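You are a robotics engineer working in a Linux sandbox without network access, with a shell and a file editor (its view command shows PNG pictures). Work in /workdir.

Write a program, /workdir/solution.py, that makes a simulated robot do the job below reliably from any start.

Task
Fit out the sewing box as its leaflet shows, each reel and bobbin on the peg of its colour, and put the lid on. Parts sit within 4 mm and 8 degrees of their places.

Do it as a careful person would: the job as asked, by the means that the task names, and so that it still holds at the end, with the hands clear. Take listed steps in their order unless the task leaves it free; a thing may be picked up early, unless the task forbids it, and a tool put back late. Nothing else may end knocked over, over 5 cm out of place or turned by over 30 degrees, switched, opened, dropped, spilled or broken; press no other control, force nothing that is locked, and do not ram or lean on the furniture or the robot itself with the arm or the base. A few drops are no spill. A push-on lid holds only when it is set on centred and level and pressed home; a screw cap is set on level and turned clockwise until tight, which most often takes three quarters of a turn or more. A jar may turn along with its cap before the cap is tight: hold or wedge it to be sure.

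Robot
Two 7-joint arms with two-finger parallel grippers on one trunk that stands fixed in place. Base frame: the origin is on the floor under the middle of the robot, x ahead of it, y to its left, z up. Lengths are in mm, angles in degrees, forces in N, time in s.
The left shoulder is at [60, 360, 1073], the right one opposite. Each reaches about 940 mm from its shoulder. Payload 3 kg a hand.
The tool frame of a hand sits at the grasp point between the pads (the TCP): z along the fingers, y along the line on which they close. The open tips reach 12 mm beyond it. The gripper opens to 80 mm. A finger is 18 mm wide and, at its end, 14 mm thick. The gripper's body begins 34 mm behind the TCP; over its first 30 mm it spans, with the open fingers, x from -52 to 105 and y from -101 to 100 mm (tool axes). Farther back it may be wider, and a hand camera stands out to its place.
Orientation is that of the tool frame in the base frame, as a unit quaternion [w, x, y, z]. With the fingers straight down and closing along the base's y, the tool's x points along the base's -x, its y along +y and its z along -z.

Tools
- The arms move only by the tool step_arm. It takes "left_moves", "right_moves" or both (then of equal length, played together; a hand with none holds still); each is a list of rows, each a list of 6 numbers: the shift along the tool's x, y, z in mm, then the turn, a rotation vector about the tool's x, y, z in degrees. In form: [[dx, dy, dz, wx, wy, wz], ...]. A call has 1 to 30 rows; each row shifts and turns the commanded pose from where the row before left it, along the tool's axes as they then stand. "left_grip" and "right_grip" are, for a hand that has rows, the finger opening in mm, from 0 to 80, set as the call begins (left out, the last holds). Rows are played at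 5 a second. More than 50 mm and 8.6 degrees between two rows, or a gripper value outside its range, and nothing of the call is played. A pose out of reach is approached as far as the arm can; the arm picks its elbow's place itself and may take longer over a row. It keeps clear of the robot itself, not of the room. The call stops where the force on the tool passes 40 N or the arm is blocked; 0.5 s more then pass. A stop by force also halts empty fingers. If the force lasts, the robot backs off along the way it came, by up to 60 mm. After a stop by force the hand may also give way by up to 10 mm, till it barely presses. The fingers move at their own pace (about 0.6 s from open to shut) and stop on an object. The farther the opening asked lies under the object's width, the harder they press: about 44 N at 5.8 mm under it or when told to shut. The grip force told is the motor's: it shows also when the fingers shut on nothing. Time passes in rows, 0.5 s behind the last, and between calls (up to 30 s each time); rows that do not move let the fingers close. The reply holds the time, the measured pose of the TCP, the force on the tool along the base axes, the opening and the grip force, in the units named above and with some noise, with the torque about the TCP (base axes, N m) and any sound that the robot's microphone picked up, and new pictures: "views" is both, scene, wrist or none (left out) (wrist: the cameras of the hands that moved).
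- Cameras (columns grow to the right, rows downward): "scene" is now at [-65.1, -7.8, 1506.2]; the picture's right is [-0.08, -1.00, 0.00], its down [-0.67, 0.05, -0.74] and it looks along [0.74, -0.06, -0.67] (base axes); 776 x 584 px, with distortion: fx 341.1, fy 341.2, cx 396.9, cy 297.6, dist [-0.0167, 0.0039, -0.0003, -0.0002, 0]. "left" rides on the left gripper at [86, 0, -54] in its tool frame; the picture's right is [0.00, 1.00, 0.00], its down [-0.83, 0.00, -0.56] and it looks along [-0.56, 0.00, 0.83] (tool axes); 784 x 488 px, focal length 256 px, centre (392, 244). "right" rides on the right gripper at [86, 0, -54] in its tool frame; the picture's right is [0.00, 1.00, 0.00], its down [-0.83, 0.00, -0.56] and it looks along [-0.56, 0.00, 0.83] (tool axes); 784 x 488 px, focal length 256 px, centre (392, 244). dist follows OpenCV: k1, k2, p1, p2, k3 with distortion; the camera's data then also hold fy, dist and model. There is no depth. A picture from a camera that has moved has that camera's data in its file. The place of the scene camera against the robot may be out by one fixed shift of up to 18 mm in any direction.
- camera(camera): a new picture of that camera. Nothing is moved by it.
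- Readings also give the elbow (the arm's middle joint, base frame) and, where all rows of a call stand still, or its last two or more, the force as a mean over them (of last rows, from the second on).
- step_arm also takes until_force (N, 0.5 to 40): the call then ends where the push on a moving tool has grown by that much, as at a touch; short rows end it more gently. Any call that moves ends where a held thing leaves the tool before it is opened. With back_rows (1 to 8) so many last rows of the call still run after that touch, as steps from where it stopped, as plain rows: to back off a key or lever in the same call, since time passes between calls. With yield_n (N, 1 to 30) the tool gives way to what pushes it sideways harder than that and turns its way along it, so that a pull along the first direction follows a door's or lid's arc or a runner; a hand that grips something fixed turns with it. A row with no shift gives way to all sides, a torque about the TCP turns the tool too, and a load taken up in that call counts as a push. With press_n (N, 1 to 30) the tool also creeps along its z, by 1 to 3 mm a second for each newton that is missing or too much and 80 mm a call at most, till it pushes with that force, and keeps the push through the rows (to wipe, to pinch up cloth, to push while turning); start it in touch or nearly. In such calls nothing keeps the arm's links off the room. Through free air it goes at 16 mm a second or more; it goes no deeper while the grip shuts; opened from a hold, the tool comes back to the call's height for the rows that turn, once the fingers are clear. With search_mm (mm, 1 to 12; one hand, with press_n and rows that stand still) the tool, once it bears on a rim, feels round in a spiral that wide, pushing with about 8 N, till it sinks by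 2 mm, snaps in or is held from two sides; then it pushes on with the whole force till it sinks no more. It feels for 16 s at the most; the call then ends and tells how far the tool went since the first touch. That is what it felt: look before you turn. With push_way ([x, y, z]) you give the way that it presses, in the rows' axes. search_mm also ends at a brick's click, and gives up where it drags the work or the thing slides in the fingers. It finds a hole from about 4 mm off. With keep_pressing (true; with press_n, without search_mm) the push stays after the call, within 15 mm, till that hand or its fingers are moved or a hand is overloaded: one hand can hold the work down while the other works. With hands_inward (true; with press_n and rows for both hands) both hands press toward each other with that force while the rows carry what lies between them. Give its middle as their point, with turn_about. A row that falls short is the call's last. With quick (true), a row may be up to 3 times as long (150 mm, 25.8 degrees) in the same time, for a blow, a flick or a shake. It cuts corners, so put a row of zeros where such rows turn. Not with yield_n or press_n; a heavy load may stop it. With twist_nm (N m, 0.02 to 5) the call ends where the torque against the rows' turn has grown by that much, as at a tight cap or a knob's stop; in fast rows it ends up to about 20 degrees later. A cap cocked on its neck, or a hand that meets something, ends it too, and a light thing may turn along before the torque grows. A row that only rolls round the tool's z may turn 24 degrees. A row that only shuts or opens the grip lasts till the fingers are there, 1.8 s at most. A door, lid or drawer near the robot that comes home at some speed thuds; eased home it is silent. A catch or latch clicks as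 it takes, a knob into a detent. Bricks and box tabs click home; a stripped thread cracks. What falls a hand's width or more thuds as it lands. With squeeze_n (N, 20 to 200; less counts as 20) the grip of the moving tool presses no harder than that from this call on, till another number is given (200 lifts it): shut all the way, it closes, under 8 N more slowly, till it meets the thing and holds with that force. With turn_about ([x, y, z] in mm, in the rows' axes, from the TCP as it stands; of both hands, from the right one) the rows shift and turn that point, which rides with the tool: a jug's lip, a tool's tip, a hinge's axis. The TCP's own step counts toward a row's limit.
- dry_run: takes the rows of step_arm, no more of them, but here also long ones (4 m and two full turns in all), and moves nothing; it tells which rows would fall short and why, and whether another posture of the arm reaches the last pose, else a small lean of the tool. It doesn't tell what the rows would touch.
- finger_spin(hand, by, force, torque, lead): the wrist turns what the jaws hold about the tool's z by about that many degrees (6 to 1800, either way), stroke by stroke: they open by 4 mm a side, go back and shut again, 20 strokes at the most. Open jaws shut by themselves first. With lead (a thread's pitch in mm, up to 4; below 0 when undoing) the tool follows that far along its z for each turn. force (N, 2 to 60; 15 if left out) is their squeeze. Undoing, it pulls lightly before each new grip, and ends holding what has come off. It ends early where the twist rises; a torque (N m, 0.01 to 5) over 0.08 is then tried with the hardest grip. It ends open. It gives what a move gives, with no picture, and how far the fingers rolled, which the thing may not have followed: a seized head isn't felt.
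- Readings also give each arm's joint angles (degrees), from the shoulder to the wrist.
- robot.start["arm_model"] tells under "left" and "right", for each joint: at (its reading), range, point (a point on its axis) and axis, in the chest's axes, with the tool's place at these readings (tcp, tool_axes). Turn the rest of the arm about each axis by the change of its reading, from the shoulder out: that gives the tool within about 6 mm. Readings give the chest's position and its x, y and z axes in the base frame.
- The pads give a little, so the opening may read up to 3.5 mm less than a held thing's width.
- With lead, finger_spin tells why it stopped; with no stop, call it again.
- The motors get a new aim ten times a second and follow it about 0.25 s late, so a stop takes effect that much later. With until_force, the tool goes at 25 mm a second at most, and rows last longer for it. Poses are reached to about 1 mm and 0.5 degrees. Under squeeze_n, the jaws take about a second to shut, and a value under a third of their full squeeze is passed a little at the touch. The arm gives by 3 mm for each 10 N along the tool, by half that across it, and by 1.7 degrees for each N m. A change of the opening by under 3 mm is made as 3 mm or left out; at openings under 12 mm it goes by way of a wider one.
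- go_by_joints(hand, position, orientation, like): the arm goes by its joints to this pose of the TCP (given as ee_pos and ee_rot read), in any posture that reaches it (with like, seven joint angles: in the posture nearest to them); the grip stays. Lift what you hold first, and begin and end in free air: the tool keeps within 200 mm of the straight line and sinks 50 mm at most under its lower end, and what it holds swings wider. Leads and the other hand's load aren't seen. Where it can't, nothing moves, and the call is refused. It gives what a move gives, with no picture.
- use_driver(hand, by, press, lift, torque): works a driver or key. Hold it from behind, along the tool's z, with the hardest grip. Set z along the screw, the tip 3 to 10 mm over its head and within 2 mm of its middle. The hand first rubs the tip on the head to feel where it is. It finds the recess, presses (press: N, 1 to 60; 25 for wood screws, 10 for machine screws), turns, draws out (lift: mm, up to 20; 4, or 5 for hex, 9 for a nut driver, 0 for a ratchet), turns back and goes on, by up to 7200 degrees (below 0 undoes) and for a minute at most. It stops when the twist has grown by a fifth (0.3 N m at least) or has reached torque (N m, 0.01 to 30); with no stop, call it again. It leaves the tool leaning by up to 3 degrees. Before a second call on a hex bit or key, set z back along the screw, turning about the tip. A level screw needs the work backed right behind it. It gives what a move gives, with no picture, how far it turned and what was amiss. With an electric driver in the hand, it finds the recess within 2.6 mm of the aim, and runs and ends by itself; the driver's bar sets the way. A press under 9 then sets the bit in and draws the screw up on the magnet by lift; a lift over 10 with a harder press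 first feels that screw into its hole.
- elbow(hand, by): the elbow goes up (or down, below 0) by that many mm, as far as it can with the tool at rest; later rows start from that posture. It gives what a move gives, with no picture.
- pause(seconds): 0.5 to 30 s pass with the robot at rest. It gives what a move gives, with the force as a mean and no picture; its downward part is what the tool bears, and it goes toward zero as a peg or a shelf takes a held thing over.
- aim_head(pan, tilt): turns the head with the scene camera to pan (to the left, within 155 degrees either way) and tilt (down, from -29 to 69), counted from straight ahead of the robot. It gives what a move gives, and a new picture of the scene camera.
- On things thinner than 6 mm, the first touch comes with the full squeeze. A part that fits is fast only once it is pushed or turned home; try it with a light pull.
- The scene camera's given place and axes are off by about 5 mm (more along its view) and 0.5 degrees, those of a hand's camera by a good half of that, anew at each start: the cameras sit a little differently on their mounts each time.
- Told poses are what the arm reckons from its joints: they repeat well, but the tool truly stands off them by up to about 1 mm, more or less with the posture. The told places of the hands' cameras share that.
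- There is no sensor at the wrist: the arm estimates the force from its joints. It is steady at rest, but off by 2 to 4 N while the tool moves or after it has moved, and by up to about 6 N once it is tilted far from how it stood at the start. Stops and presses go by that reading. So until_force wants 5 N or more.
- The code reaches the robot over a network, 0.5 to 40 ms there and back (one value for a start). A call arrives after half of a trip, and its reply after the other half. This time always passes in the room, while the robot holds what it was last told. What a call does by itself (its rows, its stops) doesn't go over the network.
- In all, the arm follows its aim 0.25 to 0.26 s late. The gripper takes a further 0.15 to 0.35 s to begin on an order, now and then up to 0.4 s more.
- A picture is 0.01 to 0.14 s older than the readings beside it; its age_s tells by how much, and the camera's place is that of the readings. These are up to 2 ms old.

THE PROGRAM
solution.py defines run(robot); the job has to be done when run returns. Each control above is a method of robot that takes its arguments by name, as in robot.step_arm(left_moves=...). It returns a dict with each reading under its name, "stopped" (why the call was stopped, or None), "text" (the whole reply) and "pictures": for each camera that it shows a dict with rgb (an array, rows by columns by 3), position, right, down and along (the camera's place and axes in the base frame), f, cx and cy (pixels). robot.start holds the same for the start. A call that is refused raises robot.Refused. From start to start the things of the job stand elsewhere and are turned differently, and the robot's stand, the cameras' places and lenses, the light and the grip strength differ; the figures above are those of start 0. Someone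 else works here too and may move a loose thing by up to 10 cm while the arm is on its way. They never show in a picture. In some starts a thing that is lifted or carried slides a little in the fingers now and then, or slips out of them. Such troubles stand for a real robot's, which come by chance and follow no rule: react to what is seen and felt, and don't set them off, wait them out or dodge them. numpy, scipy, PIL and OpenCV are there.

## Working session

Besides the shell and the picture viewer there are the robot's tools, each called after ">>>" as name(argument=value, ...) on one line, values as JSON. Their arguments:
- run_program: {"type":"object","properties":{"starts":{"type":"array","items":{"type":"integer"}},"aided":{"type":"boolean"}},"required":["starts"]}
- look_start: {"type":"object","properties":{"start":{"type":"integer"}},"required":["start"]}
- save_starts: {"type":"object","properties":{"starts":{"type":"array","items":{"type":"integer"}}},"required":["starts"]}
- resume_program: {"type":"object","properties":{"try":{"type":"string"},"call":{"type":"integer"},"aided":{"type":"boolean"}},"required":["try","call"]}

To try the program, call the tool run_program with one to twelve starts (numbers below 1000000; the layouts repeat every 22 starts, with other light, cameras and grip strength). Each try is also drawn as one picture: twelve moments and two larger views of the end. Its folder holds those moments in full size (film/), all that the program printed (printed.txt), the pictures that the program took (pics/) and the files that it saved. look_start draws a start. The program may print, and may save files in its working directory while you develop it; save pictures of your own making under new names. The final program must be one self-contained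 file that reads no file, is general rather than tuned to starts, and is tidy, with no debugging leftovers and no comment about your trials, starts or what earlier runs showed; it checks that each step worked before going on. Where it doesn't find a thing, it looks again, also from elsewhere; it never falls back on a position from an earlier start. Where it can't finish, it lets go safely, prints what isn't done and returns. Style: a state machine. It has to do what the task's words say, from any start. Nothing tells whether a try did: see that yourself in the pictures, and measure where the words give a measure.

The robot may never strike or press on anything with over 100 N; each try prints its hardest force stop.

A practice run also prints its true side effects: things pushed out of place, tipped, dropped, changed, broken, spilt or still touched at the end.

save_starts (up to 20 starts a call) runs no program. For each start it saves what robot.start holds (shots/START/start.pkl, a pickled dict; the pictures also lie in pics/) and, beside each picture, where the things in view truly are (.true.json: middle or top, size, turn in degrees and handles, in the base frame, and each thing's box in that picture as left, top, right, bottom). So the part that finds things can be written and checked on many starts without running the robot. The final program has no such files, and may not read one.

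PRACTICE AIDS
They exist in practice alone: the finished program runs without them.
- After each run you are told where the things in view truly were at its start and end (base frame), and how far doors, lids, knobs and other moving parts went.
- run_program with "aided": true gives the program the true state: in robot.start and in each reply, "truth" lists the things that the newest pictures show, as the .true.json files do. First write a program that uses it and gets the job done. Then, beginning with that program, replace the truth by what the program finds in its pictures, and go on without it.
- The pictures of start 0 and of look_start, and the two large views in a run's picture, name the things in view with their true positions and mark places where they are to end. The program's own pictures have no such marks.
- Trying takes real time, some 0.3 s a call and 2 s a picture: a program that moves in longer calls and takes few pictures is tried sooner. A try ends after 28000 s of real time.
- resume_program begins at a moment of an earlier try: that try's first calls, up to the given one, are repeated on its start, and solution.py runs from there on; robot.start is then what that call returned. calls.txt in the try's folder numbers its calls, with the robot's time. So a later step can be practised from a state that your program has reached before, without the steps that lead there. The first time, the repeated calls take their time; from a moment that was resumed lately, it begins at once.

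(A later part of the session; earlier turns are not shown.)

```bash
cd /workdir && cat src/p5*.py src/p6*.py
```

```text
# ---------------------------------------------------------------- the arms

DOWN = np.diag([-1.0, 1.0, -1.0, 1.0])
STILL = [0.0] * 6
REACH = 716.0
POSTURE = [0.0, 15.0, 0.0, 120.0, 0.0, 55.0, 0.0]


def tool_pose(point, yaw, tilt):
    """The fingers point down and lean by the tilt toward the heading yaw; a positive tilt lowers the camera."""
    return pose(*point, yaw) @ screw([0, 0, 0, 0, -tilt, 0]) @ DOWN


def angles_of(tools):
    """The yaw and the tilt of tool poses."""
    across, way = tools[..., :3, 1], tools[..., :3, 2]
    return (np.degrees(np.arctan2(-across[..., 0], across[..., 1])),
            np.degrees(np.arctan2(way[..., 0] * across[..., 1] - way[..., 1] * across[..., 0], -way[..., 2])))


def raised(T, height):
    return pose(z=height) @ T


def camera_pose(picture):
    T = np.eye(4)
    T[:3, :3] = Rotation.from_matrix(np.array([picture['right'], picture['down'], picture['along']]).T).as_matrix()
    T[:3, 3] = picture['position']
    return T


class Hindered(Exception):
    """Something has stopped the arm on its way."""


class Arm:
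    """An arm with its camera. In the offering poses its fingers lie level, one over the other."""

    def __init__(self, robot, side):
        self.robot, self.side, self.sign = robot, side, 1 if side == 'left' else -1
        self.shoulder = np.array([60.0, 360.0 * self.sign, 1073.0])
        self.home = tool_pose((650, 430 * self.sign, 1020), 0, 0)
        self.offers = [pose(620, 0, 1000, -57 * self.sign) @ screw([0, 0, 0, 0, 90, 0]) @ pose(yaw=s) for s in (90, -90)]
        self.read(robot.start)
        self.aim, self.shunned = self.pose.copy(), []
        self.mount = self.told_mount = inverse(self.pose) @ camera_pose(robot.start['pictures'][side])

    def read(self, reply):
        self.pose = pose(*reply[self.side + '_ee_pos'])
        self.pose[:3, :3] = Rotation.from_quat(np.roll(reply[self.side + '_ee_rot'], -1)).as_matrix()
        self.opening, self.joints = reply[self.side + '_opening'], reply[self.side + '_joint angles']
        self.stopped, self.short = reply.get('stopped'), 'out of reach' in reply['text']

    def stretch(self, tools):
        """How far from the shoulder the wrist has to go."""
        way = tools[..., :3, 2]
        wrist = tools[..., :3, 3] - 207 * way - self.shoulder
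        along = (wrist * way).sum(-1)
        return np.hypot(along, np.sqrt(norm(wrist) ** 2 - along ** 2) - 88)

    def bearing(self, points):
        offset = points - self.shoulder
        return np.degrees(np.arctan2(offset[..., 1], offset[..., 0]))

    def twist(self, tools):
        """How far the last joint has to stand from the middle of its range."""
        return wrap(angles_of(tools)[0] - self.bearing(tools[..., :3, 3]) + 45 * self.sign)

    def strain(self, tools):
        """The cost of coming down to these poses: infinite where the arm cannot, high near those that have failed."""
        stretch = np.maximum(self.stretch(tools), self.stretch(raised(tools, 110)))
        twist, tilt = np.abs(self.twist(tools)), angles_of(tools)[1]
        costs = np.maximum(stretch - 695, 0) ** 2 / 70 + twist / 200 + ((tilt + 8) / 31) ** 2 + 30 * abs(tools[:, 2, 1])
        for tool in self.shunned:
            costs += 8 * np.exp(-(((tools - tool) * (2, 2, 2, 0.03)) ** 2).sum((1, 2)))
        return np.where((stretch < REACH) & (twist < 145 - 2.5 * np.maximum(abs(tilt + 7.5) - 37.5, 0)), costs, np.inf)

    def drawn_in(self, tool, stretch=REACH - 8):
        """The pose moved toward the shoulder as far as it takes to need no more than this stretch."""
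        while self.stretch(tool) > stretch:
            tool = pose(*0.005 * (self.shoulder - tool[:3, 3])[:2]) @ tool
        return tool

    def path(self, goal):
        """Poses from here to the goal that stay within reach and turn the wrist the way it can go."""
        ends = np.array([self.pose, goal])
        points, tilts, twists = ends[:, :3, 3], angles_of(ends)[1], self.twist(ends)
        count = int(max(norm(points[1] - points[0]) / 20, np.ptp(tilts) / 5, np.ptp(twists) / 5)) + 1
        poses = []
        for share in np.arange(1, count) / count:
            point, tilt, twist = (a + share * (b - a) for a, b in (points, tilts, twists))
            tool = tool_pose(point, twist + self.bearing(point) - 45 * self.sign, tilt)
            poses.append(self.drawn_in(tool, max(REACH - 8, *self.stretch(ends))))
        return np.array([self.pose, *poses, goal])

    def step(self, rows, opening=None, **options):
        options[self.side + '_moves'] = rows
        if opening is not None:
            options[self.side + '_grip'] = float(np.clip(opening, 0, 80))
        reply = self.robot.step_arm(**options)
        self.read(reply)
        for row in rows:
            self.aim = self.aim @ screw(row)
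        miss = inverse(self.aim) @ self.pose
        trust = 1.0 if self.stopped or self.short else 0.25
        self.aim = self.aim @ screw(trust * np.r_[miss[:3, 3], rotation_of(miss)])
        return reply

    def follow(self, poses, stride=25.0, **options):
        """Goes through the poses in straight lines. Tells whether nothing stopped the arm."""
        rows, at = [], self.aim
        for goal in poses:
            turn, shift = rotation_of(inverse(at) @ goal), goal[:3, 3] - at[:3, 3]
            count = int(max(norm(shift) / stride, norm(turn) / 7)) + 1
            for k in range(count):
                axes = (at @ screw([0, 0, 0, *(turn * k / count)]))[:3, :3]
                rows.append((np.r_[shift @ axes, turn] / count).tolist())
            at = goal
        rows.append(STILL)
        for first in range(0, len(rows), 30):
            self.step(rows[first:first + 30], **options)
            if self.stopped:
                return False
        if self.short and norm(self.pose[:3, 3] - at[:3, 3]) > 3:
            raise Hindered
        return True

    def swing(self, goal):
        """Goes by the joints to the goal, in a posture far from their limits. Tells whether it got there."""
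        orientation = np.roll(Rotation.from_matrix(goal[:3, :3]).as_quat(), 1)
        with contextlib.suppress(self.robot.Refused):
            self.read(self.robot.go_by_joints(hand=self.side, position=goal[:3, 3].tolist(),
                                              orientation=orientation.tolist(), like=POSTURE))
            self.aim = self.pose.copy()
        return norm(self.pose[:3, 3] - goal[:3, 3]) < 5

    def roll_over(self):
        """Rolls the wrist by half a turn, the way that it has room to."""
        quarter = pose(yaw=90 * self.sign * np.sign(self.joints[6] + 45.01))
        return self.follow([self.pose @ quarter, self.pose @ quarter @ quarter])

    def reach_out(self, offer):
        """Goes from home to an offering pose, if need be by way of the other one. Tells whether it got there."""
        self.swing(self.home)
        return self.swing(offer) or self.swing(offer @ pose(yaw=180)) and self.roll_over()

    def withdraw(self):
        """Goes home from an offering pose."""
        if not (self.swing(self.home) or self.roll_over() and self.swing(self.home)):
            raise Hindered

    def hand(self, name='hand'):
        return Thing(name, hand_solids(round(self.opening)), self.pose.copy())

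    def grip(self, opening, **options):
        self.step([STILL] * 6, opening, **options)

    def look(self):
        picture = self.step([STILL], views='wrist')['pictures'][self.side]
        self.pose[:3, :3] = camera_pose(picture)[:3, :3] @ self.told_mount[:3, :3].T
        return View(picture, self.pose @ self.mount, self.hand())

    def calibrate(self, views):
        """Finds how the camera sits on the hand from the open fingers in its views, and corrects these."""
        hand = Thing('hand', hand_solids(80), pose(z=5000))
        copies = [copy.copy(view) for view in views]
        for view in copies:
            view.camera, view.hand = hand.pose @ self.mount, hand
        if fit(hand, copies, [], np.diag([3, 3, 3, 0.2, 0.2, 0.2]), 1.5, copies[0].camera[:3, 3]) > 0.3:
            self.mount = inverse(hand.pose) @ copies[0].camera
        for view in views:
            view.camera = view.hand.pose @ self.mount


# ---------------------------------------------------------------- choosing grips

ANYHOW, ALONG = range(0, 360, 10), (90, -90)
PADS = tuple(itertools.product((0, -3.5, 3.5, -6.5, 6.5), (0,), (0, 5, 9)))
TIPS = tuple(itertools.product((0, -6, 6), (0, -9, 9), (0,)))


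@dataclasses.dataclass
class Grip:
    """Ways to hold a part."""
    width: float                # between the fingers
    heights: tuple              # over the part's foot of the spot that they close on, the best first
    symmetry: int = 10          # the least turn that leaves the part as it was
    headings: tuple = (0,)      # of the hand on the part
    offsets: tuple = (0,)       # of the spot along the part
    tilts: tuple = range(-45, 31, 5)
    pads: tuple = ((0, 0, 0),)  # where in the tool frame the spot may lie
    frame: np.ndarray = None    # the frame that all this is told in, if it is not the part's own

    def holds(self):
        """The tool poses in the part's frame, and what each costs."""
        spots = list(itertools.product(self.offsets, self.heights, self.headings))
        holds = (np.array([pose(0, *spot) for spot in spots])[:, None, None]
                 @ np.array([tool_pose((0, 0, 0), 0, tilt) for tilt in self.tilts])[:, None]
                 @ inverse([pose(*pad) for pad in self.pads])).reshape(-1, 4, 4)
        costs = np.add.outer([0.08 * abs(y) + 0.3 * abs(z - self.heights[0]) for y, z, _ in spots],
                             np.tile(np.abs(self.pads) @ (0.5, 0.3, 0.3), len(self.tilts)))
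        return holds if self.frame is None else self.frame @ holds, costs.ravel()

    def twins(self, T):
        return np.array([T @ pose(yaw=yaw) for yaw in range(0, 360, self.symmetry)])


@dataclasses.dataclass
class Step:
    """A step of the leaflet: where the part belongs and how it gets there."""
    receiver: str
    seat: np.ndarray            # the part's pose on the receiver
    entry: float                # how far over its seat the part meets the receiver
    fall: float                 # how far over its seat it may be let go
    grip: Grip
    lead: tuple = ()            # the way in, as shifts and turns from the seat in the receiver's axes
    loose: bool = False         # nothing holds it in its place
    soft: bool = False
    press: float = 0.0          # the force that sends it home


def leaflet():
    """The steps in their order. A close fit is led in with one end low and clear, then drawn up to that wall."""
    depth = LIP_TOP - FLOOR
    divider_lead = ((2, 0, 30), (2, 0, 24), (-0.7, 0, 24), (-0.7, 0, 7))
    rack_lead = ((-3, 2.5, 33, 1.5), (-3, 2.5, 26.5, 1.5), (0.6, -1.2, 26.5, 1.5), (0.6, -1.2, 20, 1.5), (0, 0, 16))
    lid_lead = ((3.5, 3.5, 11, -1, 1.7), (3.5, 3.5, 5.7, -1, 1.7), (-1.5, -1.5, 5.7, -1, 1.7), (-1, -1, 2))
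    steps = {'long divider': Step('box', pose(CROSS_X, 0, FLOOR), depth, 0,
                                  Grip(5, (22, 25), 180, ALONG, range(-90, 91, 15)))}
    for name, y in (('first short divider', GROOVE_Y), ('second short divider', -GROOVE_Y)):
        steps[name] = Step('box', pose(-19.7, y, FLOOR, 90), depth, 0,
                           Grip(5, (22, 25), 360, ALONG, range(-20, 21, 10)), divider_lead)
    steps['rack'] = Step('box', pose(RACK_X, 0, FLOOR), depth, 0, Grip(16, (53, 57), 360, ANYHOW), rack_lead)
    for colour, y in PEGS.items():
        steps[colour + ' reel'] = Step('rack', pose(0, y, BOARD), 52, 28, Grip(24, (28, 32, 36)))
    for colour, y in PEGS.items():
        steps[colour + ' bobbin'] = Step('rack', pose(0, y, BOARD + 36), 16, 7.5, Grip(19.5, (14, 15.5, 17)))
    steps['needle case'] = Step('rack', pose(0, -POST_Y, BOARD - SOCKET), SOCKET, 3.5, Grip(16, (42, 47, 52)))
    steps['thimble'] = Step('rack', pose(0, POST_Y, 28), 13, 9, Grip(18, (15, 17, 19)))
    steps['pincushion'] = Step('box', pose(-26.5, 77, FLOOR), depth, 20, Grip(53, (28, 31)), loose=True, soft=True)
    steps['tape measure'] = Step('box', pose(-26.5, 0, FLOOR), depth, 20, Grip(52, (24, 21), 360, ANYHOW), loose=True)
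    steps['button tin'] = Step('box', pose(-26.5, -77, FLOOR), depth, 20, Grip(54, (29, 26)), loose=True)
    steps['lid'] = Step('box', pose(0, 0, WALL_TOP), 5, 0, Grip(23, (71, 74), 360, ANYHOW), lid_lead, press=20)
    return steps


def edge_grip(divider, turn, headings, offsets):
    """The ways to take a divider that is turned over by this angle by its edges."""
    lying = divider.at(divider.rest(turn, 0))
    width, _, height = np.ptp(lying.corners(), axis=0)
    return Grip(width, np.linspace(13.7, max(height + 4, 15.7), 3), 360, headings, offsets, frame=inverse(lying.pose))


def fingertips(part):
    """The ways to set the fingertips on top of a part, to drag it along."""
    top = pose(*part.place[:2], part.corners()[:, 2].max())
    return Grip(0, (16, 19), 360, ANYHOW, pads=TIPS, frame=inverse(part.pose) @ top)


def grips(part, step):
    """The usual grip for a part that stands, then those that suit it however it lies."""
    if part.upright:
        yield step.grip
    if part.name in SLOTS:
        turn = np.degrees(np.arctan2(-part.pose[2, 0], part.pose[2, 2]))
        yield edge_grip(part, turn, ALONG, np.linspace(-0.42, 0.42, 15) * part.size[1])
    elif part.round:
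        heights = sorted(np.arange(3, part.size[2] - 2, 6), key=lambda z: abs(z - part.size[2] / 2))
        yield Grip(step.grip.width, heights, tilts=ANYHOW, pads=PADS)
    else:
        yield dataclasses.replace(step.grip, tilts=ANYHOW, pads=PADS)
    if part.round and not step.soft:
        yield Grip(part.size[2], (0,), 360, (0, 180), tilts=ANYHOW, pads=PADS, frame=screw([*part.centre, 90, 0, 0]))


MAP = tuple(int(cells * CELL) for cells in CELLS)
MARGINS = {2: 9.0, 4: 2.5, 7: 0.0}      # room around the hand, and what it costs to have no more
DRAGS = (4, 8, 12, 16, 20, 28, 40, 60, 80, 100)
SLACKS = (10, 5)                        # how much wider than a part the fingers open


@functools.cache
def hand_skin(opening):
    """Points on the hand in the tool frame, its body taken a little larger than it is."""
    points = np.vstack([solid.skin(4.0) for solid in hand_solids(opening)[:-1]])
    points[points[:, 2] < -30, 2] += 3
    return thinned(points, 3.0)


def shadow(corners, low, shape):
    """Which cells of a patch of the map, beginning at the low cell, lie under the hull of the corners."""
    outline = cv2.convexHull(np.rint((corners[:, :2] - CORNER - low)[:, ::-1] * 16).astype(np.int32))
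    return cv2.fillConvexPoly(np.zeros(np.maximum(shape, 1), np.uint8), outline, 1, shift=4)[:shape[0], :shape[1]] > 0


def ground_map(corners, table):
    """A map, in cells of 1 mm, of the height that the hand keeps to: the table among the job's things, higher
    around them, where other things may lie, and a steep bank behind them, where the leaflet stands."""
    outside = (~shadow(corners, 0, MAP)).astype(np.uint8)
    bank = 2.5 * (cv2.distanceTransform(outside, cv2.DIST_L2, 5) - 32)
    behind = np.minimum.accumulate(outside, axis=0) == 0
    behind[:int(np.percentile(corners[:, 0], 90) - CORNER[0])] = False
    return (table + 1.5 + np.clip(bank, 0, np.where(behind, 250, 30))).astype(np.float32)


def relief(things, ground, margin):
    """A map of the height that just clears the ground and all things within the margin."""
    heights = np.zeros_like(ground)
    for thing in things:
        for solid in thing.solids:
            corners, planes = apply(thing.pose, solid.corners), solid.planes @ inverse(thing.pose)
            low, high = np.clip([corners.min(0)[:2] - CORNER - 1, corners.max(0)[:2] - CORNER + 2], 0, MAP).astype(int)
            patch = heights[low[0]:high[0], low[1]:high[1]]
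            x, y = np.ogrid[:len(patch), :patch.shape[1]]
            top = np.min([-(a * (x + low[0] + CORNER[0]) + b * (y + low[1] + CORNER[1]) + d) / c
                          for a, b, c, d in planes if c > 0.3] , axis=0)
            np.maximum(patch, np.minimum(top, corners[:, 2].max()) + 3.5, patch, where=shadow(corners, low, patch.shape))
    return np.maximum(ground, cv2.dilate(heights, cv2.getStructuringElement(cv2.MORPH_ELLIPSE, (2 * margin + 1,) * 2)))


def rise_needed(heights, tools, points):
    """How much higher than each of the tool poses the points ride clear of a relief."""
    rises, points = np.zeros(len(tools)), np.c_[points, np.ones(len(points))].T.astype(np.float32)
    for first in range(0, len(tools), 200):
        x, y, z = (pose(*-CORNER) @ tools[first:first + 200])[:, :3].astype(np.float32).transpose(1, 0, 2) @ points
        rises[first:first + 200] = (cv2.remap(heights, y, x, cv2.INTER_NEAREST, None, cv2.BORDER_REPLICATE) - z).max(1)
    return rises


def rate_poses(tools, arms, reliefs, points, fall=0.0, prior=None):
    """For tool poses reached from above: the cost for each arm, and how far short of each the hand has to stop.

    With the prior costs for each arm, only the most promising poses are looked at closely.
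    """
    flat = tools.reshape(-1, 4, 4)
    strains, costs, rises = np.full((len(arms), len(flat)), np.inf), np.full(len(flat), np.inf), np.zeros(len(flat))
    left = np.flatnonzero((np.abs(flat[:, 2, 1]) < 0.52) & (flat[:, 2, 2] < -0.33))
    strains[:, left] = [arm.strain(flat[left]) for arm in arms]
    strains += 0 if prior is None else prior.reshape(strains.shape)
    left = np.flatnonzero(np.isfinite(strains.min(0)))
    left = left[rise_needed(reliefs[min(reliefs)], flat[left], points[::19]) <= fall]
    if prior is not None:
        left = left[np.argsort(strains.min(0)[left])[:4000]]
    for margin, heights in reliefs.items():
        rise = np.maximum(rise_needed(heights, flat[left], points), 0)
        left, rise = left[rise <= fall], rise[rise <= fall]
        cost = MARGINS[margin] + 0.25 * rise
        better = cost < costs[left]
        costs[left[better]], rises[left[better]] = cost[better], rise[better]
    return (strains + costs).reshape(len(arms), *tools.shape[:-2]), rises.reshape(tools.shape[:-2])


@dataclasses.dataclass
class Plan:
    cost: float
    part: Thing
    grip: Grip
    opening: int
    arm: Arm
    hold: np.ndarray            # the tool's pose in the part's frame
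    start: np.ndarray           # the part's pose now and where it is let go, each turned to suit the grip
    goal: np.ndarray
    rest: np.ndarray            # where it then comes to rest
    fall: float


def plans(part, grip, targets, others, arms, ground, fall=0.0):
    """For each target the cheapest way, if any, to bring the part there with the hand clear of all else, the best
    first. A target is the pose in which the part is to rest, followed by those from which it comes to the same."""
    holds, hold_costs = grip.holds()
    starts = np.vstack([grip.twins(T) for T in (part.pose, part.flipped(1))[:1 + part.reversible]])
    reliefs, own = {margin: relief(others, ground, margin) for margin in MARGINS}, relief([part], ground, 0)
    around = {margin: np.maximum(heights, own) for margin, heights in reliefs.items()}
    for opening in (round(grip.width + slack) for slack in SLACKS):
        points, found = hand_skin(opening), []
        picks = rate_poses(starts[:, None] @ holds, arms, around, points)[0] + hold_costs
        usable = np.flatnonzero(np.isfinite(picks.min((0, 1))))
        for goals in targets if len(usable) else ():
            leans = 1 - goals[:, 2, :3] @ goals[0, 2, :3]
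            prior = picks[..., usable].min(1, keepdims=True) + 8 * leans[:, None] / max(leans.max(), 0.01)
            totals, rises = rate_poses(goals[:, None] @ holds[usable], arms, reliefs, points, fall, prior)
            arm, end, k = np.unravel_index(totals.argmin(), totals.shape)
            if np.isfinite(totals.min()):
                found.append(Plan(totals.min(), part, grip, opening, arms[arm], holds[usable[k]],
                                  starts[picks[arm, :, usable[k]].argmin()], goals[end], goals[0], rises[end, k]))
        yield from sorted(found, key=lambda plan: plan.cost)


def free_spots(part, rest, others, ground, wish):
    """Shifts that bring the part, lying as the rest tells, onto bare table: with room and near the wish first."""
    points = thinned(apply(rest, part.skin) * (1, 1, 0), 4.0) + (0, 0, ground.min())
    spots = np.array([pose(*(wish[:2] + way)) for way in itertools.product(range(-60, 181, 10), range(-400, 401, 10))])
    costs = np.full(len(spots), np.inf)
    edge = cv2.dilate(ground, np.ones((61, 61)))
    for margin, cost in ((6, 200), (15, 100), (35, 0)):
        costs[rise_needed(relief(others, edge, margin), spots, points) < 1] = cost
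    costs += norm(spots[:, :2, 3] - wish[:2])
    while np.isfinite(costs.min()):
        spot = spots[costs.argmin()]
        yield spot
        costs[norm(spots[:, :2, 3] - spot[:2, 3]) < 40] = np.inf


def roomier(part, others, arms, ground):
    """Poses to which the part can be dragged so that it lies flat with room for the hand across it, the best first."""
    reliefs = {margin: relief(others, ground, margin) for margin in MARGINS}

    def heights_under(shift):
        cells = apply(shift, outline)[:, :2] - CORNER
        return ndimage.map_coordinates(reliefs[min(reliefs)], cells.T, order=0, mode='nearest')

    outline = thinned(apply(part.pose, part.skin) * (1, 1, 0), 2.5)
    floor, drags, efforts = heights_under(np.eye(4)).min(), [np.eye(4)], [-1]
    for heading, length, turn in itertools.product(np.radians(range(0, 360, 15)), DRAGS, (0, -45, 45, -90, 90)):
        motion = np.array([length * np.cos(heading), length * np.sin(heading), 0, 0, 0, turn])
        way = [screw(share * motion, part.place) for share in np.linspace(0, 1, 8)]
        overlap = np.array([np.mean(heights_under(shift) > floor + 3) for shift in way])
        if overlap[-1] == 0 and (overlap - np.minimum.accumulate(overlap)).max() < 0.04:
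            drags.append(way[-1])
            efforts.append(0.03 * (length + abs(turn)))
    flat = part.at(part.levelled())
    widths = np.array([np.ptp(apply(pose(yaw=-yaw), flat.corners())[:, 1]) for yaw in ANYHOW])
    spot = (*flat.place[:2], floor + max(np.ptp(flat.corners()[:, 2]) / 2 + 5.5, 13))
    tools = np.array([tool_pose(spot, yaw, tilt) for yaw, width in zip(ANYHOW, widths) for tilt in (-25, 0, 25)
                      if width < widths.min() + 1])
    points = hand_skin(min(round(widths.min()) + min(SLACKS), 80))
    costs = rate_poses(np.array(drags)[:, None] @ tools, arms, reliefs, points)[0].min((0, 2)) + efforts
    return [drags[k] @ part.pose for k in np.argsort(costs)[:8] if costs[k] < costs[0]]
```

```bash
cd /workdir && sed -n 1,340p src/p7*.py
```

```text
# ---------------------------------------------------------------- the job

TABLE_GUESS = 740.0
SURVEY = ((645, 280, 965, 0), (765, 330, 925, 0), (700, 340, 925, -45), (703, 68, 925, -15))
SECOND_SURVEY = ((620, 130, 940, 30), (760, 180, 900, -10), (680, 450, 920, 15), (560, 200, 900, -20))
CLOSE_SURVEY = ((-20, 70, -25), (40, 0, 0), (-20, -70, 25))
SEARCH_ORDER = ('box', 'lid', 'rack', 'holder', 'button tin', 'tape measure', 'pincushion', 'needle case',
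                *(colour + ' reel' for colour in PEGS), 'thimble', *(colour + ' bobbin' for colour in PEGS))
SEEN = 0.42           # the share of its outline that shows a thing to be where it is expected
FOUND = 0.56          # how well a thing has to be seen where it is not expected
FOUND_AGAIN = 0.62    # the same for a part that may lie any way
SURE = 0.8            # how well a part has to be seen to need no second look
SEATED = 3.3          # how far a part may be from its place
CENTRED = 2.1         # how far a loose part may be from it without being moved again
DRAW_LIMIT = 42.0     # how far the box may be drawn toward the robot
WELL_IN = 13.0        # from how far in a part cannot fall out
NUDGES = ((0, 0), (1, 0), (-1, 0), (0, 1), (0, -1))
TRIES = 14


class Slipped(Exception):
    """The part has left the fingers."""


class Job:
    """The state machine: each state is a method that gives the next state."""

    def __init__(self, robot):
        self.arms = [Arm(robot, 'left'), Arm(robot, 'right')]
        self.models = {name: Thing(name, solids) for name, solids in catalogue().items()}
        self.steps = leaflet()
        self.things, self.fitted, self.lifted, self.tries = {}, [], set(), collections.Counter()
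        self.table, self.ground = TABLE_GUESS, np.full(MAP, TABLE_GUESS + 80, np.float32)
        self.box_start = self.extent = None
        self.arm = self.part = self.plan = self.receiver = self.seat = None
        self.hold = self.sight = self.held_shape = self.offered = None
        self.levels = []

    # ------------------------------------------------------------ what is where

    @property
    def step(self):
        return self.steps[self.part.name]

    def others(self, *things):
        names = [thing.name for thing in things]
        return [thing for name, thing in self.things.items() if name not in names]

    def assembly(self):
        return [self.things[name] for name in ('box', *self.fitted)]

    def next_step(self):
        return next((name for name in self.steps if name not in self.fitted), None)

    def due(self, part):
        """Tells whether the part can have got to its place."""
        return part.name == self.next_step() and part.name in self.lifted

    def seat_of(self, part):
        step = self.steps[part.name]
        return self.things[step.receiver].pose @ step.seat

    def aloft(self, at):
        return at[2, 3] > self.table + 150

    def forecourt(self):
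        """The spot in front of the box where things are best set down."""
        return self.box_start - (DRAW_LIMIT + 130, 0, 0)

    def map_ground(self):
        corners = np.vstack([thing.corners() for thing in self.others()])
        self.extent = corners if self.extent is None else np.vstack([self.extent, corners])
        self.ground = ground_map(self.extent, self.table)

    def room_to_draw(self):
        """How far the box can still be drawn toward the robot, and the thing that it then comes up to."""
        box, loose = self.things['box'], self.others(*self.assembly())
        left = int(DRAW_LIMIT - norm((box.place - self.box_start)[:2]))
        for distance in range(left):
            points = apply(pose(-distance - 1) @ box.pose, box.skin)
            points = points[points[:, 0] < points[:, 0].min() + 15]
            for thing in loose:
                if gap(points, [thing]) < 6:
                    return distance, thing
        return max(left, 0), None

    def plans(self, part, grip, targets):
        return plans(part, grip, targets, self.others(part), self.arms, self.ground)

    def plan_fitting(self, part, giver=None):
        """How a hand can take the part, as it stands or from the giver's hand, and fit it; or None."""
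        step, others = self.steps[part.name], self.others(part, giver) + [giver] if giver else self.others(part)
        arms = [arm for arm in self.arms if not giver or arm.side != giver.name]
        return next(plans(part, step.grip, [step.grip.twins(self.seat_of(part))], others, arms, self.ground, step.fall), None)

    def table_targets(self, part, turn):
        """Targets on bare table in front of the box, at which the part lies turned over by this angle."""
        box = self.things['box']
        drawn = box.at(pose(self.box_start[0] - DRAW_LIMIT - box.place[0]) @ box.pose)
        spins = range(0, 360, 20) if part.round and turn % 180 == 0 else (0,)
        ways = np.array([pose(yaw=spin) @ part.rest(turn + lean, self.table) for lean in part.leans(turn) for spin in spins])
        targets = []
        for turned in (pose(yaw=yaw) @ ways for yaw in (range(0, 360, 45) if len(spins) == 1 else (0,))):
            spots = free_spots(part, turned[0], self.others(part) + [drawn], self.ground, self.forecourt())
            targets += [spot @ turned for spot in itertools.islice(spots, 4)]
        return targets

    def set_asides(self, part):
        return self.plans(part, self.steps[part.name].grip, self.table_targets(part, 0))

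    def turnovers(self, part):
        """The ways for one hand to hold a flat divider up on its edge for the other, the best first."""
        end, found = min(part.size[1] / 2 - 9, 40), []
        for arm, heading, offset in itertools.product(self.arms, ALONG, (end, -end)):
            grip = edge_grip(part, -90 * np.sign(part.pose[2, 0]), (heading,), (offset,))
            for plan in itertools.islice(plans(part, grip, [part.pose[None]], self.others(part), [arm], self.ground), 1):
                offer = max(arm.offers, key=lambda tool: (tool @ inverse(plan.hold))[2, 2])
                plan.goal = offer @ inverse(plan.hold)
                taking = self.plan_fitting(part.at(plan.goal), Thing(arm.side, hand_solids(22), offer))
                if taking:
                    found.append((plan.cost + taking.cost, plan))
        return [plan for _, plan in sorted(found, key=first)]

    def relays(self, part, turns):
        """Moves onto bare table, from where the part can be fitted or at least be brought to an earlier turn."""
        for k, turn in enumerate(turns):
            targets = self.table_targets(part, turn)
            for grip in grips(part, self.steps[part.name]):
                for plan in self.plans(part, grip, targets):
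                    rested = part.at(plan.rest)
                    if (self.plan_fitting(rested) if rested.upright else
                            part.name in SLOTS and self.turnovers(rested) or any(self.relays(rested, turns[:k]))):
                        yield plan

    def remedies(self, part):
        """Moves, of the part or of others, that may help where no one grip takes the part to its place."""
        step, seat, blocker = self.steps[part.name], self.seat_of(part), self.room_to_draw()[1]
        loose = [thing for thing in self.others(part, *self.assembly())
                 if thing.name in self.steps and not self.tries[thing.name, part.name]]
        if step.loose and lean_of(part.pose) < 45 and norm((part.place - seat[:3, 3])[:2]) < 25:
            turn = yaw_of(seat @ inverse(part.pose)) * (step.grip.symmetry == 360)
            goal = screw([*(seat - part.pose)[:2, 3], 0, 0, 0, turn], part.pose[:3, 3]) @ part.pose
            yield from self.plans(part, fingertips(part), [goal[None]])
        if part.name in SLOTS and not part.upright:
            yield from self.turnovers(part)
        if part.name in SLOTS and part.upright and blocker in loose:
            yield from self.set_asides(blocker)
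        yield from self.relays(part, part.turns)
        if part.upright and blocker in loose:
            yield from self.set_asides(blocker)
        for goal in roomier(part, self.others(part), self.arms, self.ground):
            yield from self.plans(part, fingertips(part), [goal[None]])
        for thing in sorted(loose, key=lambda thing: norm(thing.place - part.place)):
            if norm(thing.place - part.place) < 120 and thing.name not in SLOTS:
                yield from self.set_asides(thing)

    # ------------------------------------------------------------ moving

    def holding(self):
        return 0.6 * self.plan.grip.width - 1 < self.arm.opening < self.plan.grip.width + 4

    def mind_part(self):
        if self.hold is not None:
            self.part.pose = self.arm.pose @ inverse(self.hold)
            if not self.holding():
                raise Slipped

    def move(self, *poses, **options):
        """Tells whether nothing stopped the arm."""
        free = self.arm.follow(poses, **options)
        self.mind_part()
        return free

    def use(self, arm):
        """Sends the arm last used home, if another is to work or if its shoulder has wound up."""
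        if self.arm and (self.arm is not arm or max(abs(self.arm.joints[0]), abs(self.arm.joints[2])) > 100):
            self.travel(self.arm.home, 80)
            self.arm.swing(self.arm.home)
        self.arm = arm

    def arm_near(self, point):
        return self.arms[int(point[1] < 0)] if abs(point[1]) > 100 else self.arm

    def travel(self, goal, opening=None, land=True):
        """Goes up, over whatever stands in the way, and, if it is to land, all the way down to the goal."""
        arm = self.arm
        path, points = arm.path(goal), hand_skin(round(max(arm.opening, opening or 0)))
        if self.hold is None:
            heights = relief(self.others(), np.maximum(self.ground, self.table + 40), 15) + 15
        else:
            heights = relief(self.others(self.part), self.ground, 15) + 10
            points = np.vstack([points, apply(inverse(self.hold), thinned(self.part.skin, 5))])
        levels = ndimage.maximum_filter1d(path[:, 2, 3] + rise_needed(heights, path, points), 5)
        levels = np.minimum(np.maximum.accumulate(levels), np.maximum.accumulate(levels[::-1])[::-1])
        path[:, 2, 3] = np.maximum(path[:, 2, 3], levels)
        if not ((path[0, 2, 3] < arm.pose[2, 3] + 1 or self.move(path[0], stride=15))
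                and self.move(*path[1:], opening=opening)
                and (not land or path[-1, 2, 3] < goal[2, 3] + 1 or self.move(goal, until_force=12))):
            raise Hindered

    def take_back(self):
        """The divider that was offered is the giver's again."""
        self.arm, self.plan, self.hold, self.offered = self.offered.arm, self.offered, self.offered.hold, None
        del self.things[self.arm.side]

    def tool_at(self, x, y, z, roll=0, pitch=0):
        """The tool pose that holds the part this far from where it is to go, in the receiver's axes."""
        base, seat = (self.receiver.pose, self.seat) if self.receiver else (np.eye(4), self.plan.goal)
        return base @ screw([x, y, z, roll, pitch, 0], seat[:3, 3]) @ seat @ self.hold

    def entry(self):
        return self.step.entry if self.receiver else 8.0

    # ------------------------------------------------------------ looking

    def look(self):
        view = self.arm.look()
        self.mind_part()
        return view

    def look_around(self, arm, viewpoints):
        self.use(arm)
        views = []
        for x, y, z, yaw in viewpoints:
            self.travel(arm.drawn_in(tool_pose((x, y * arm.sign, z), yaw * arm.sign, 0)), 80, land=False)
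            views.append(self.look())
        return views

    def circle(self, thing):
        """Looks at the thing from all sides."""
        point, arm = thing.place, self.arm_near(thing.place)
        yaws = arm.sign * arm.bearing(point) - 45 + np.linspace(125, -125, 5)
        x, y, z = point[0], point[1] * arm.sign, max(self.table + 150, thing.corners()[:, 2].max() + 90)
        return self.look_around(arm, [(*apply(pose(x, y, z, yaw), (-50, 0, 0)), yaw) for yaw in yaws])

    def place(self, thing, at):
        """Takes note of where a thing is, and with a part of the box of all that is in it."""
        change = at @ inverse(thing.pose)
        for moved in self.assembly() if thing in self.assembly() else [thing]:
            moved.pose = change @ moved.pose

    def locate(self, thing, views, shift, rise=0.0):
        """Corrects where a thing is, looking wider if it matches poorly. Tells whether it is seen."""
        drift = self.things['box'].pose[2, 3] - self.table if thing in self.assembly() else 0
        near, far = (thing.at(raised(thing.pose, -drift)) for _ in range(2))
        best = (fit(near, views, self.others(), thing.freedoms(shift, rise)), near)
        if best[0] < 0.65:
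            best = max(best, (fit(far, views, self.others(), thing.freedoms(5, rise)) - 0.08, far), key=first)
        seen = best[0] > SEEN and presence(best[1], views, self.others()) > 0.4
        if seen:
            self.place(thing, best[1].pose)
        if seen and thing.name == 'box':
            self.levels.append(thing.pose[2, 3])
            self.table = np.median(self.levels)
        return seen

    def locate_box(self, thing, views):
        """Locates the box or the rack in it, however far the box has been moved. Tells whether it is seen."""
        box = self.things['box']
        if self.locate(thing, views, 2, 1) or presence(thing, views, self.others()) > 0.6:
            return True
        score, at = search(box, views, self.others(*self.assembly()), self.table)
        if score > FOUND:
            self.place(box, at @ pose(yaw=180 * (abs(yaw_of(inverse(at) @ box.pose)) > 90)))
        return score > FOUND

    def sits(self, part, views):
        """Tells whether the part is seen at its place. The lid hides the box, but is only down if it is on."""
        step = self.steps[part.name]
        if not step.press:
            self.locate(self.things[step.receiver], views, 1, 1)
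        trial = part.at(self.seat_of(part))
        seated = trial.place
        support = fit(trial, views, self.others(), part.freedoms(1.5, 1.5, min(120 / part.size.max(), 2)))
        if support < 0.35 or presence(trial, views, self.others()) < 0.58:
            return False
        if step.press:
            return trial.pose[2, 3] < self.table + step.seat[2, 3] + 1.9
        if step.loose and self.tries[part.name] < 3 and norm((trial.place - seated)[:2]) > CENTRED:
            return False
        return norm(trial.place - seated) < SEATED and lean_of(trial.pose) < 6

    def enter(self, name, at, views):
        """Takes note of a thing that has been found."""
        known = self.things.get(name)
        thing = self.things[name] = self.models[name].at(at)
        if name == 'box':
            fit(thing, nearest_views(views, thing.place), [], thing.freedoms(2, 4))
            self.table = thing.pose[2, 3]
        elif name == 'lid' and abs(yaw_of(at)) > 90:
            thing.pose = at @ pose(yaw=180)
        elif name == 'tape measure' and thing.upright:
            thing.pose = at @ pose(yaw=yaw_of(inverse(at) @ known.pose) if known else 0)
            thing.pose = thing.pose @ pose(yaw=tab_heading(thing, nearest_views(views, thing.place, 5)))
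        elif name == 'holder':
            thing.solids = holder_solids(False)
            for divider, x in SLOTS.items():
                self.things[divider] = self.models[divider].at(at @ pose(x, 0, SLOT_FLOOR))

    def find_all(self, views):
        """Searches the views for all things, standing on the table. Gives the names of those that are not found."""
        self.things = {}
        for name in SEARCH_ORDER:
            score, at = search(self.models[name], views, self.others(), self.table)
            if score > FOUND:
                self.enter(name, at, views)
        return [name for name in SEARCH_ORDER if name not in self.things]

    def find_again(self, part, views):
        """Searches the views for a part, lying any way and anywhere. Gives how well it is seen, and its pose."""
        others = self.others(part)
        best = (0.0, part.pose) if part.name in SLOTS else search(part, views, others, self.table)
        return best if best[0] > SURE else max(best, hunt(part, views, others, self.table), key=first)

    def review_neighbours(self, part, views):
        """Corrects where the things around a lost part are, since it may have struck them."""
        for thing in self.others(part, *self.assembly()[1:]):
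            if norm(thing.place - part.place) < 130 and not self.locate(thing, nearest_views(views, thing.place), 2):
                score, at = self.find_again(thing, views) if thing.name in self.steps else (0, None)
                if score > SURE:
                    self.enter(thing.name, at, views)

    def sight_in_hand(self, view, start, scale=1.0):
        """Fits the held part to the view, beginning at this pose. Gives the share of its outline that is seen,
        and its pose in the tool frame."""
        tool, across, trial = self.arm.pose, self.arm.pose[:3, 1], self.held_shape.at(start)
        along, spin = np.cross(across, (0, 0, 1)), 0.0 if trial.round and trial.upright else 0.5
        freedoms = np.array([(0, 0, 1.5, 0, 0, 0), (*0.4 * along, 0, 0, 0), (*0.3 * across, 0, 0, 0),
                             (0, 0, 0, *1.5 * across), (0, 0, 0, *0.4 * along), (0, 0, 0, 0, 0, spin)])
        return fit(trial, [view], self.others(), scale * freedoms, 1.5, tool[:3, 3]), inverse(tool) @ trial.pose

    def follow_slide(self, view):
        """Takes note of how the part has moved between the fingers, if it clearly has."""
        tool, (support, before), shape = self.arm.pose, self.sight, self.held_shape
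        unmoved = self.sight_in_hand(view, tool @ before, 0.05)[0]
        if unmoved >= 0.85 * support:
            return
        swing = min(1500 / norm(self.part.corners() - tool[:3, 3]).max(), 20)
```

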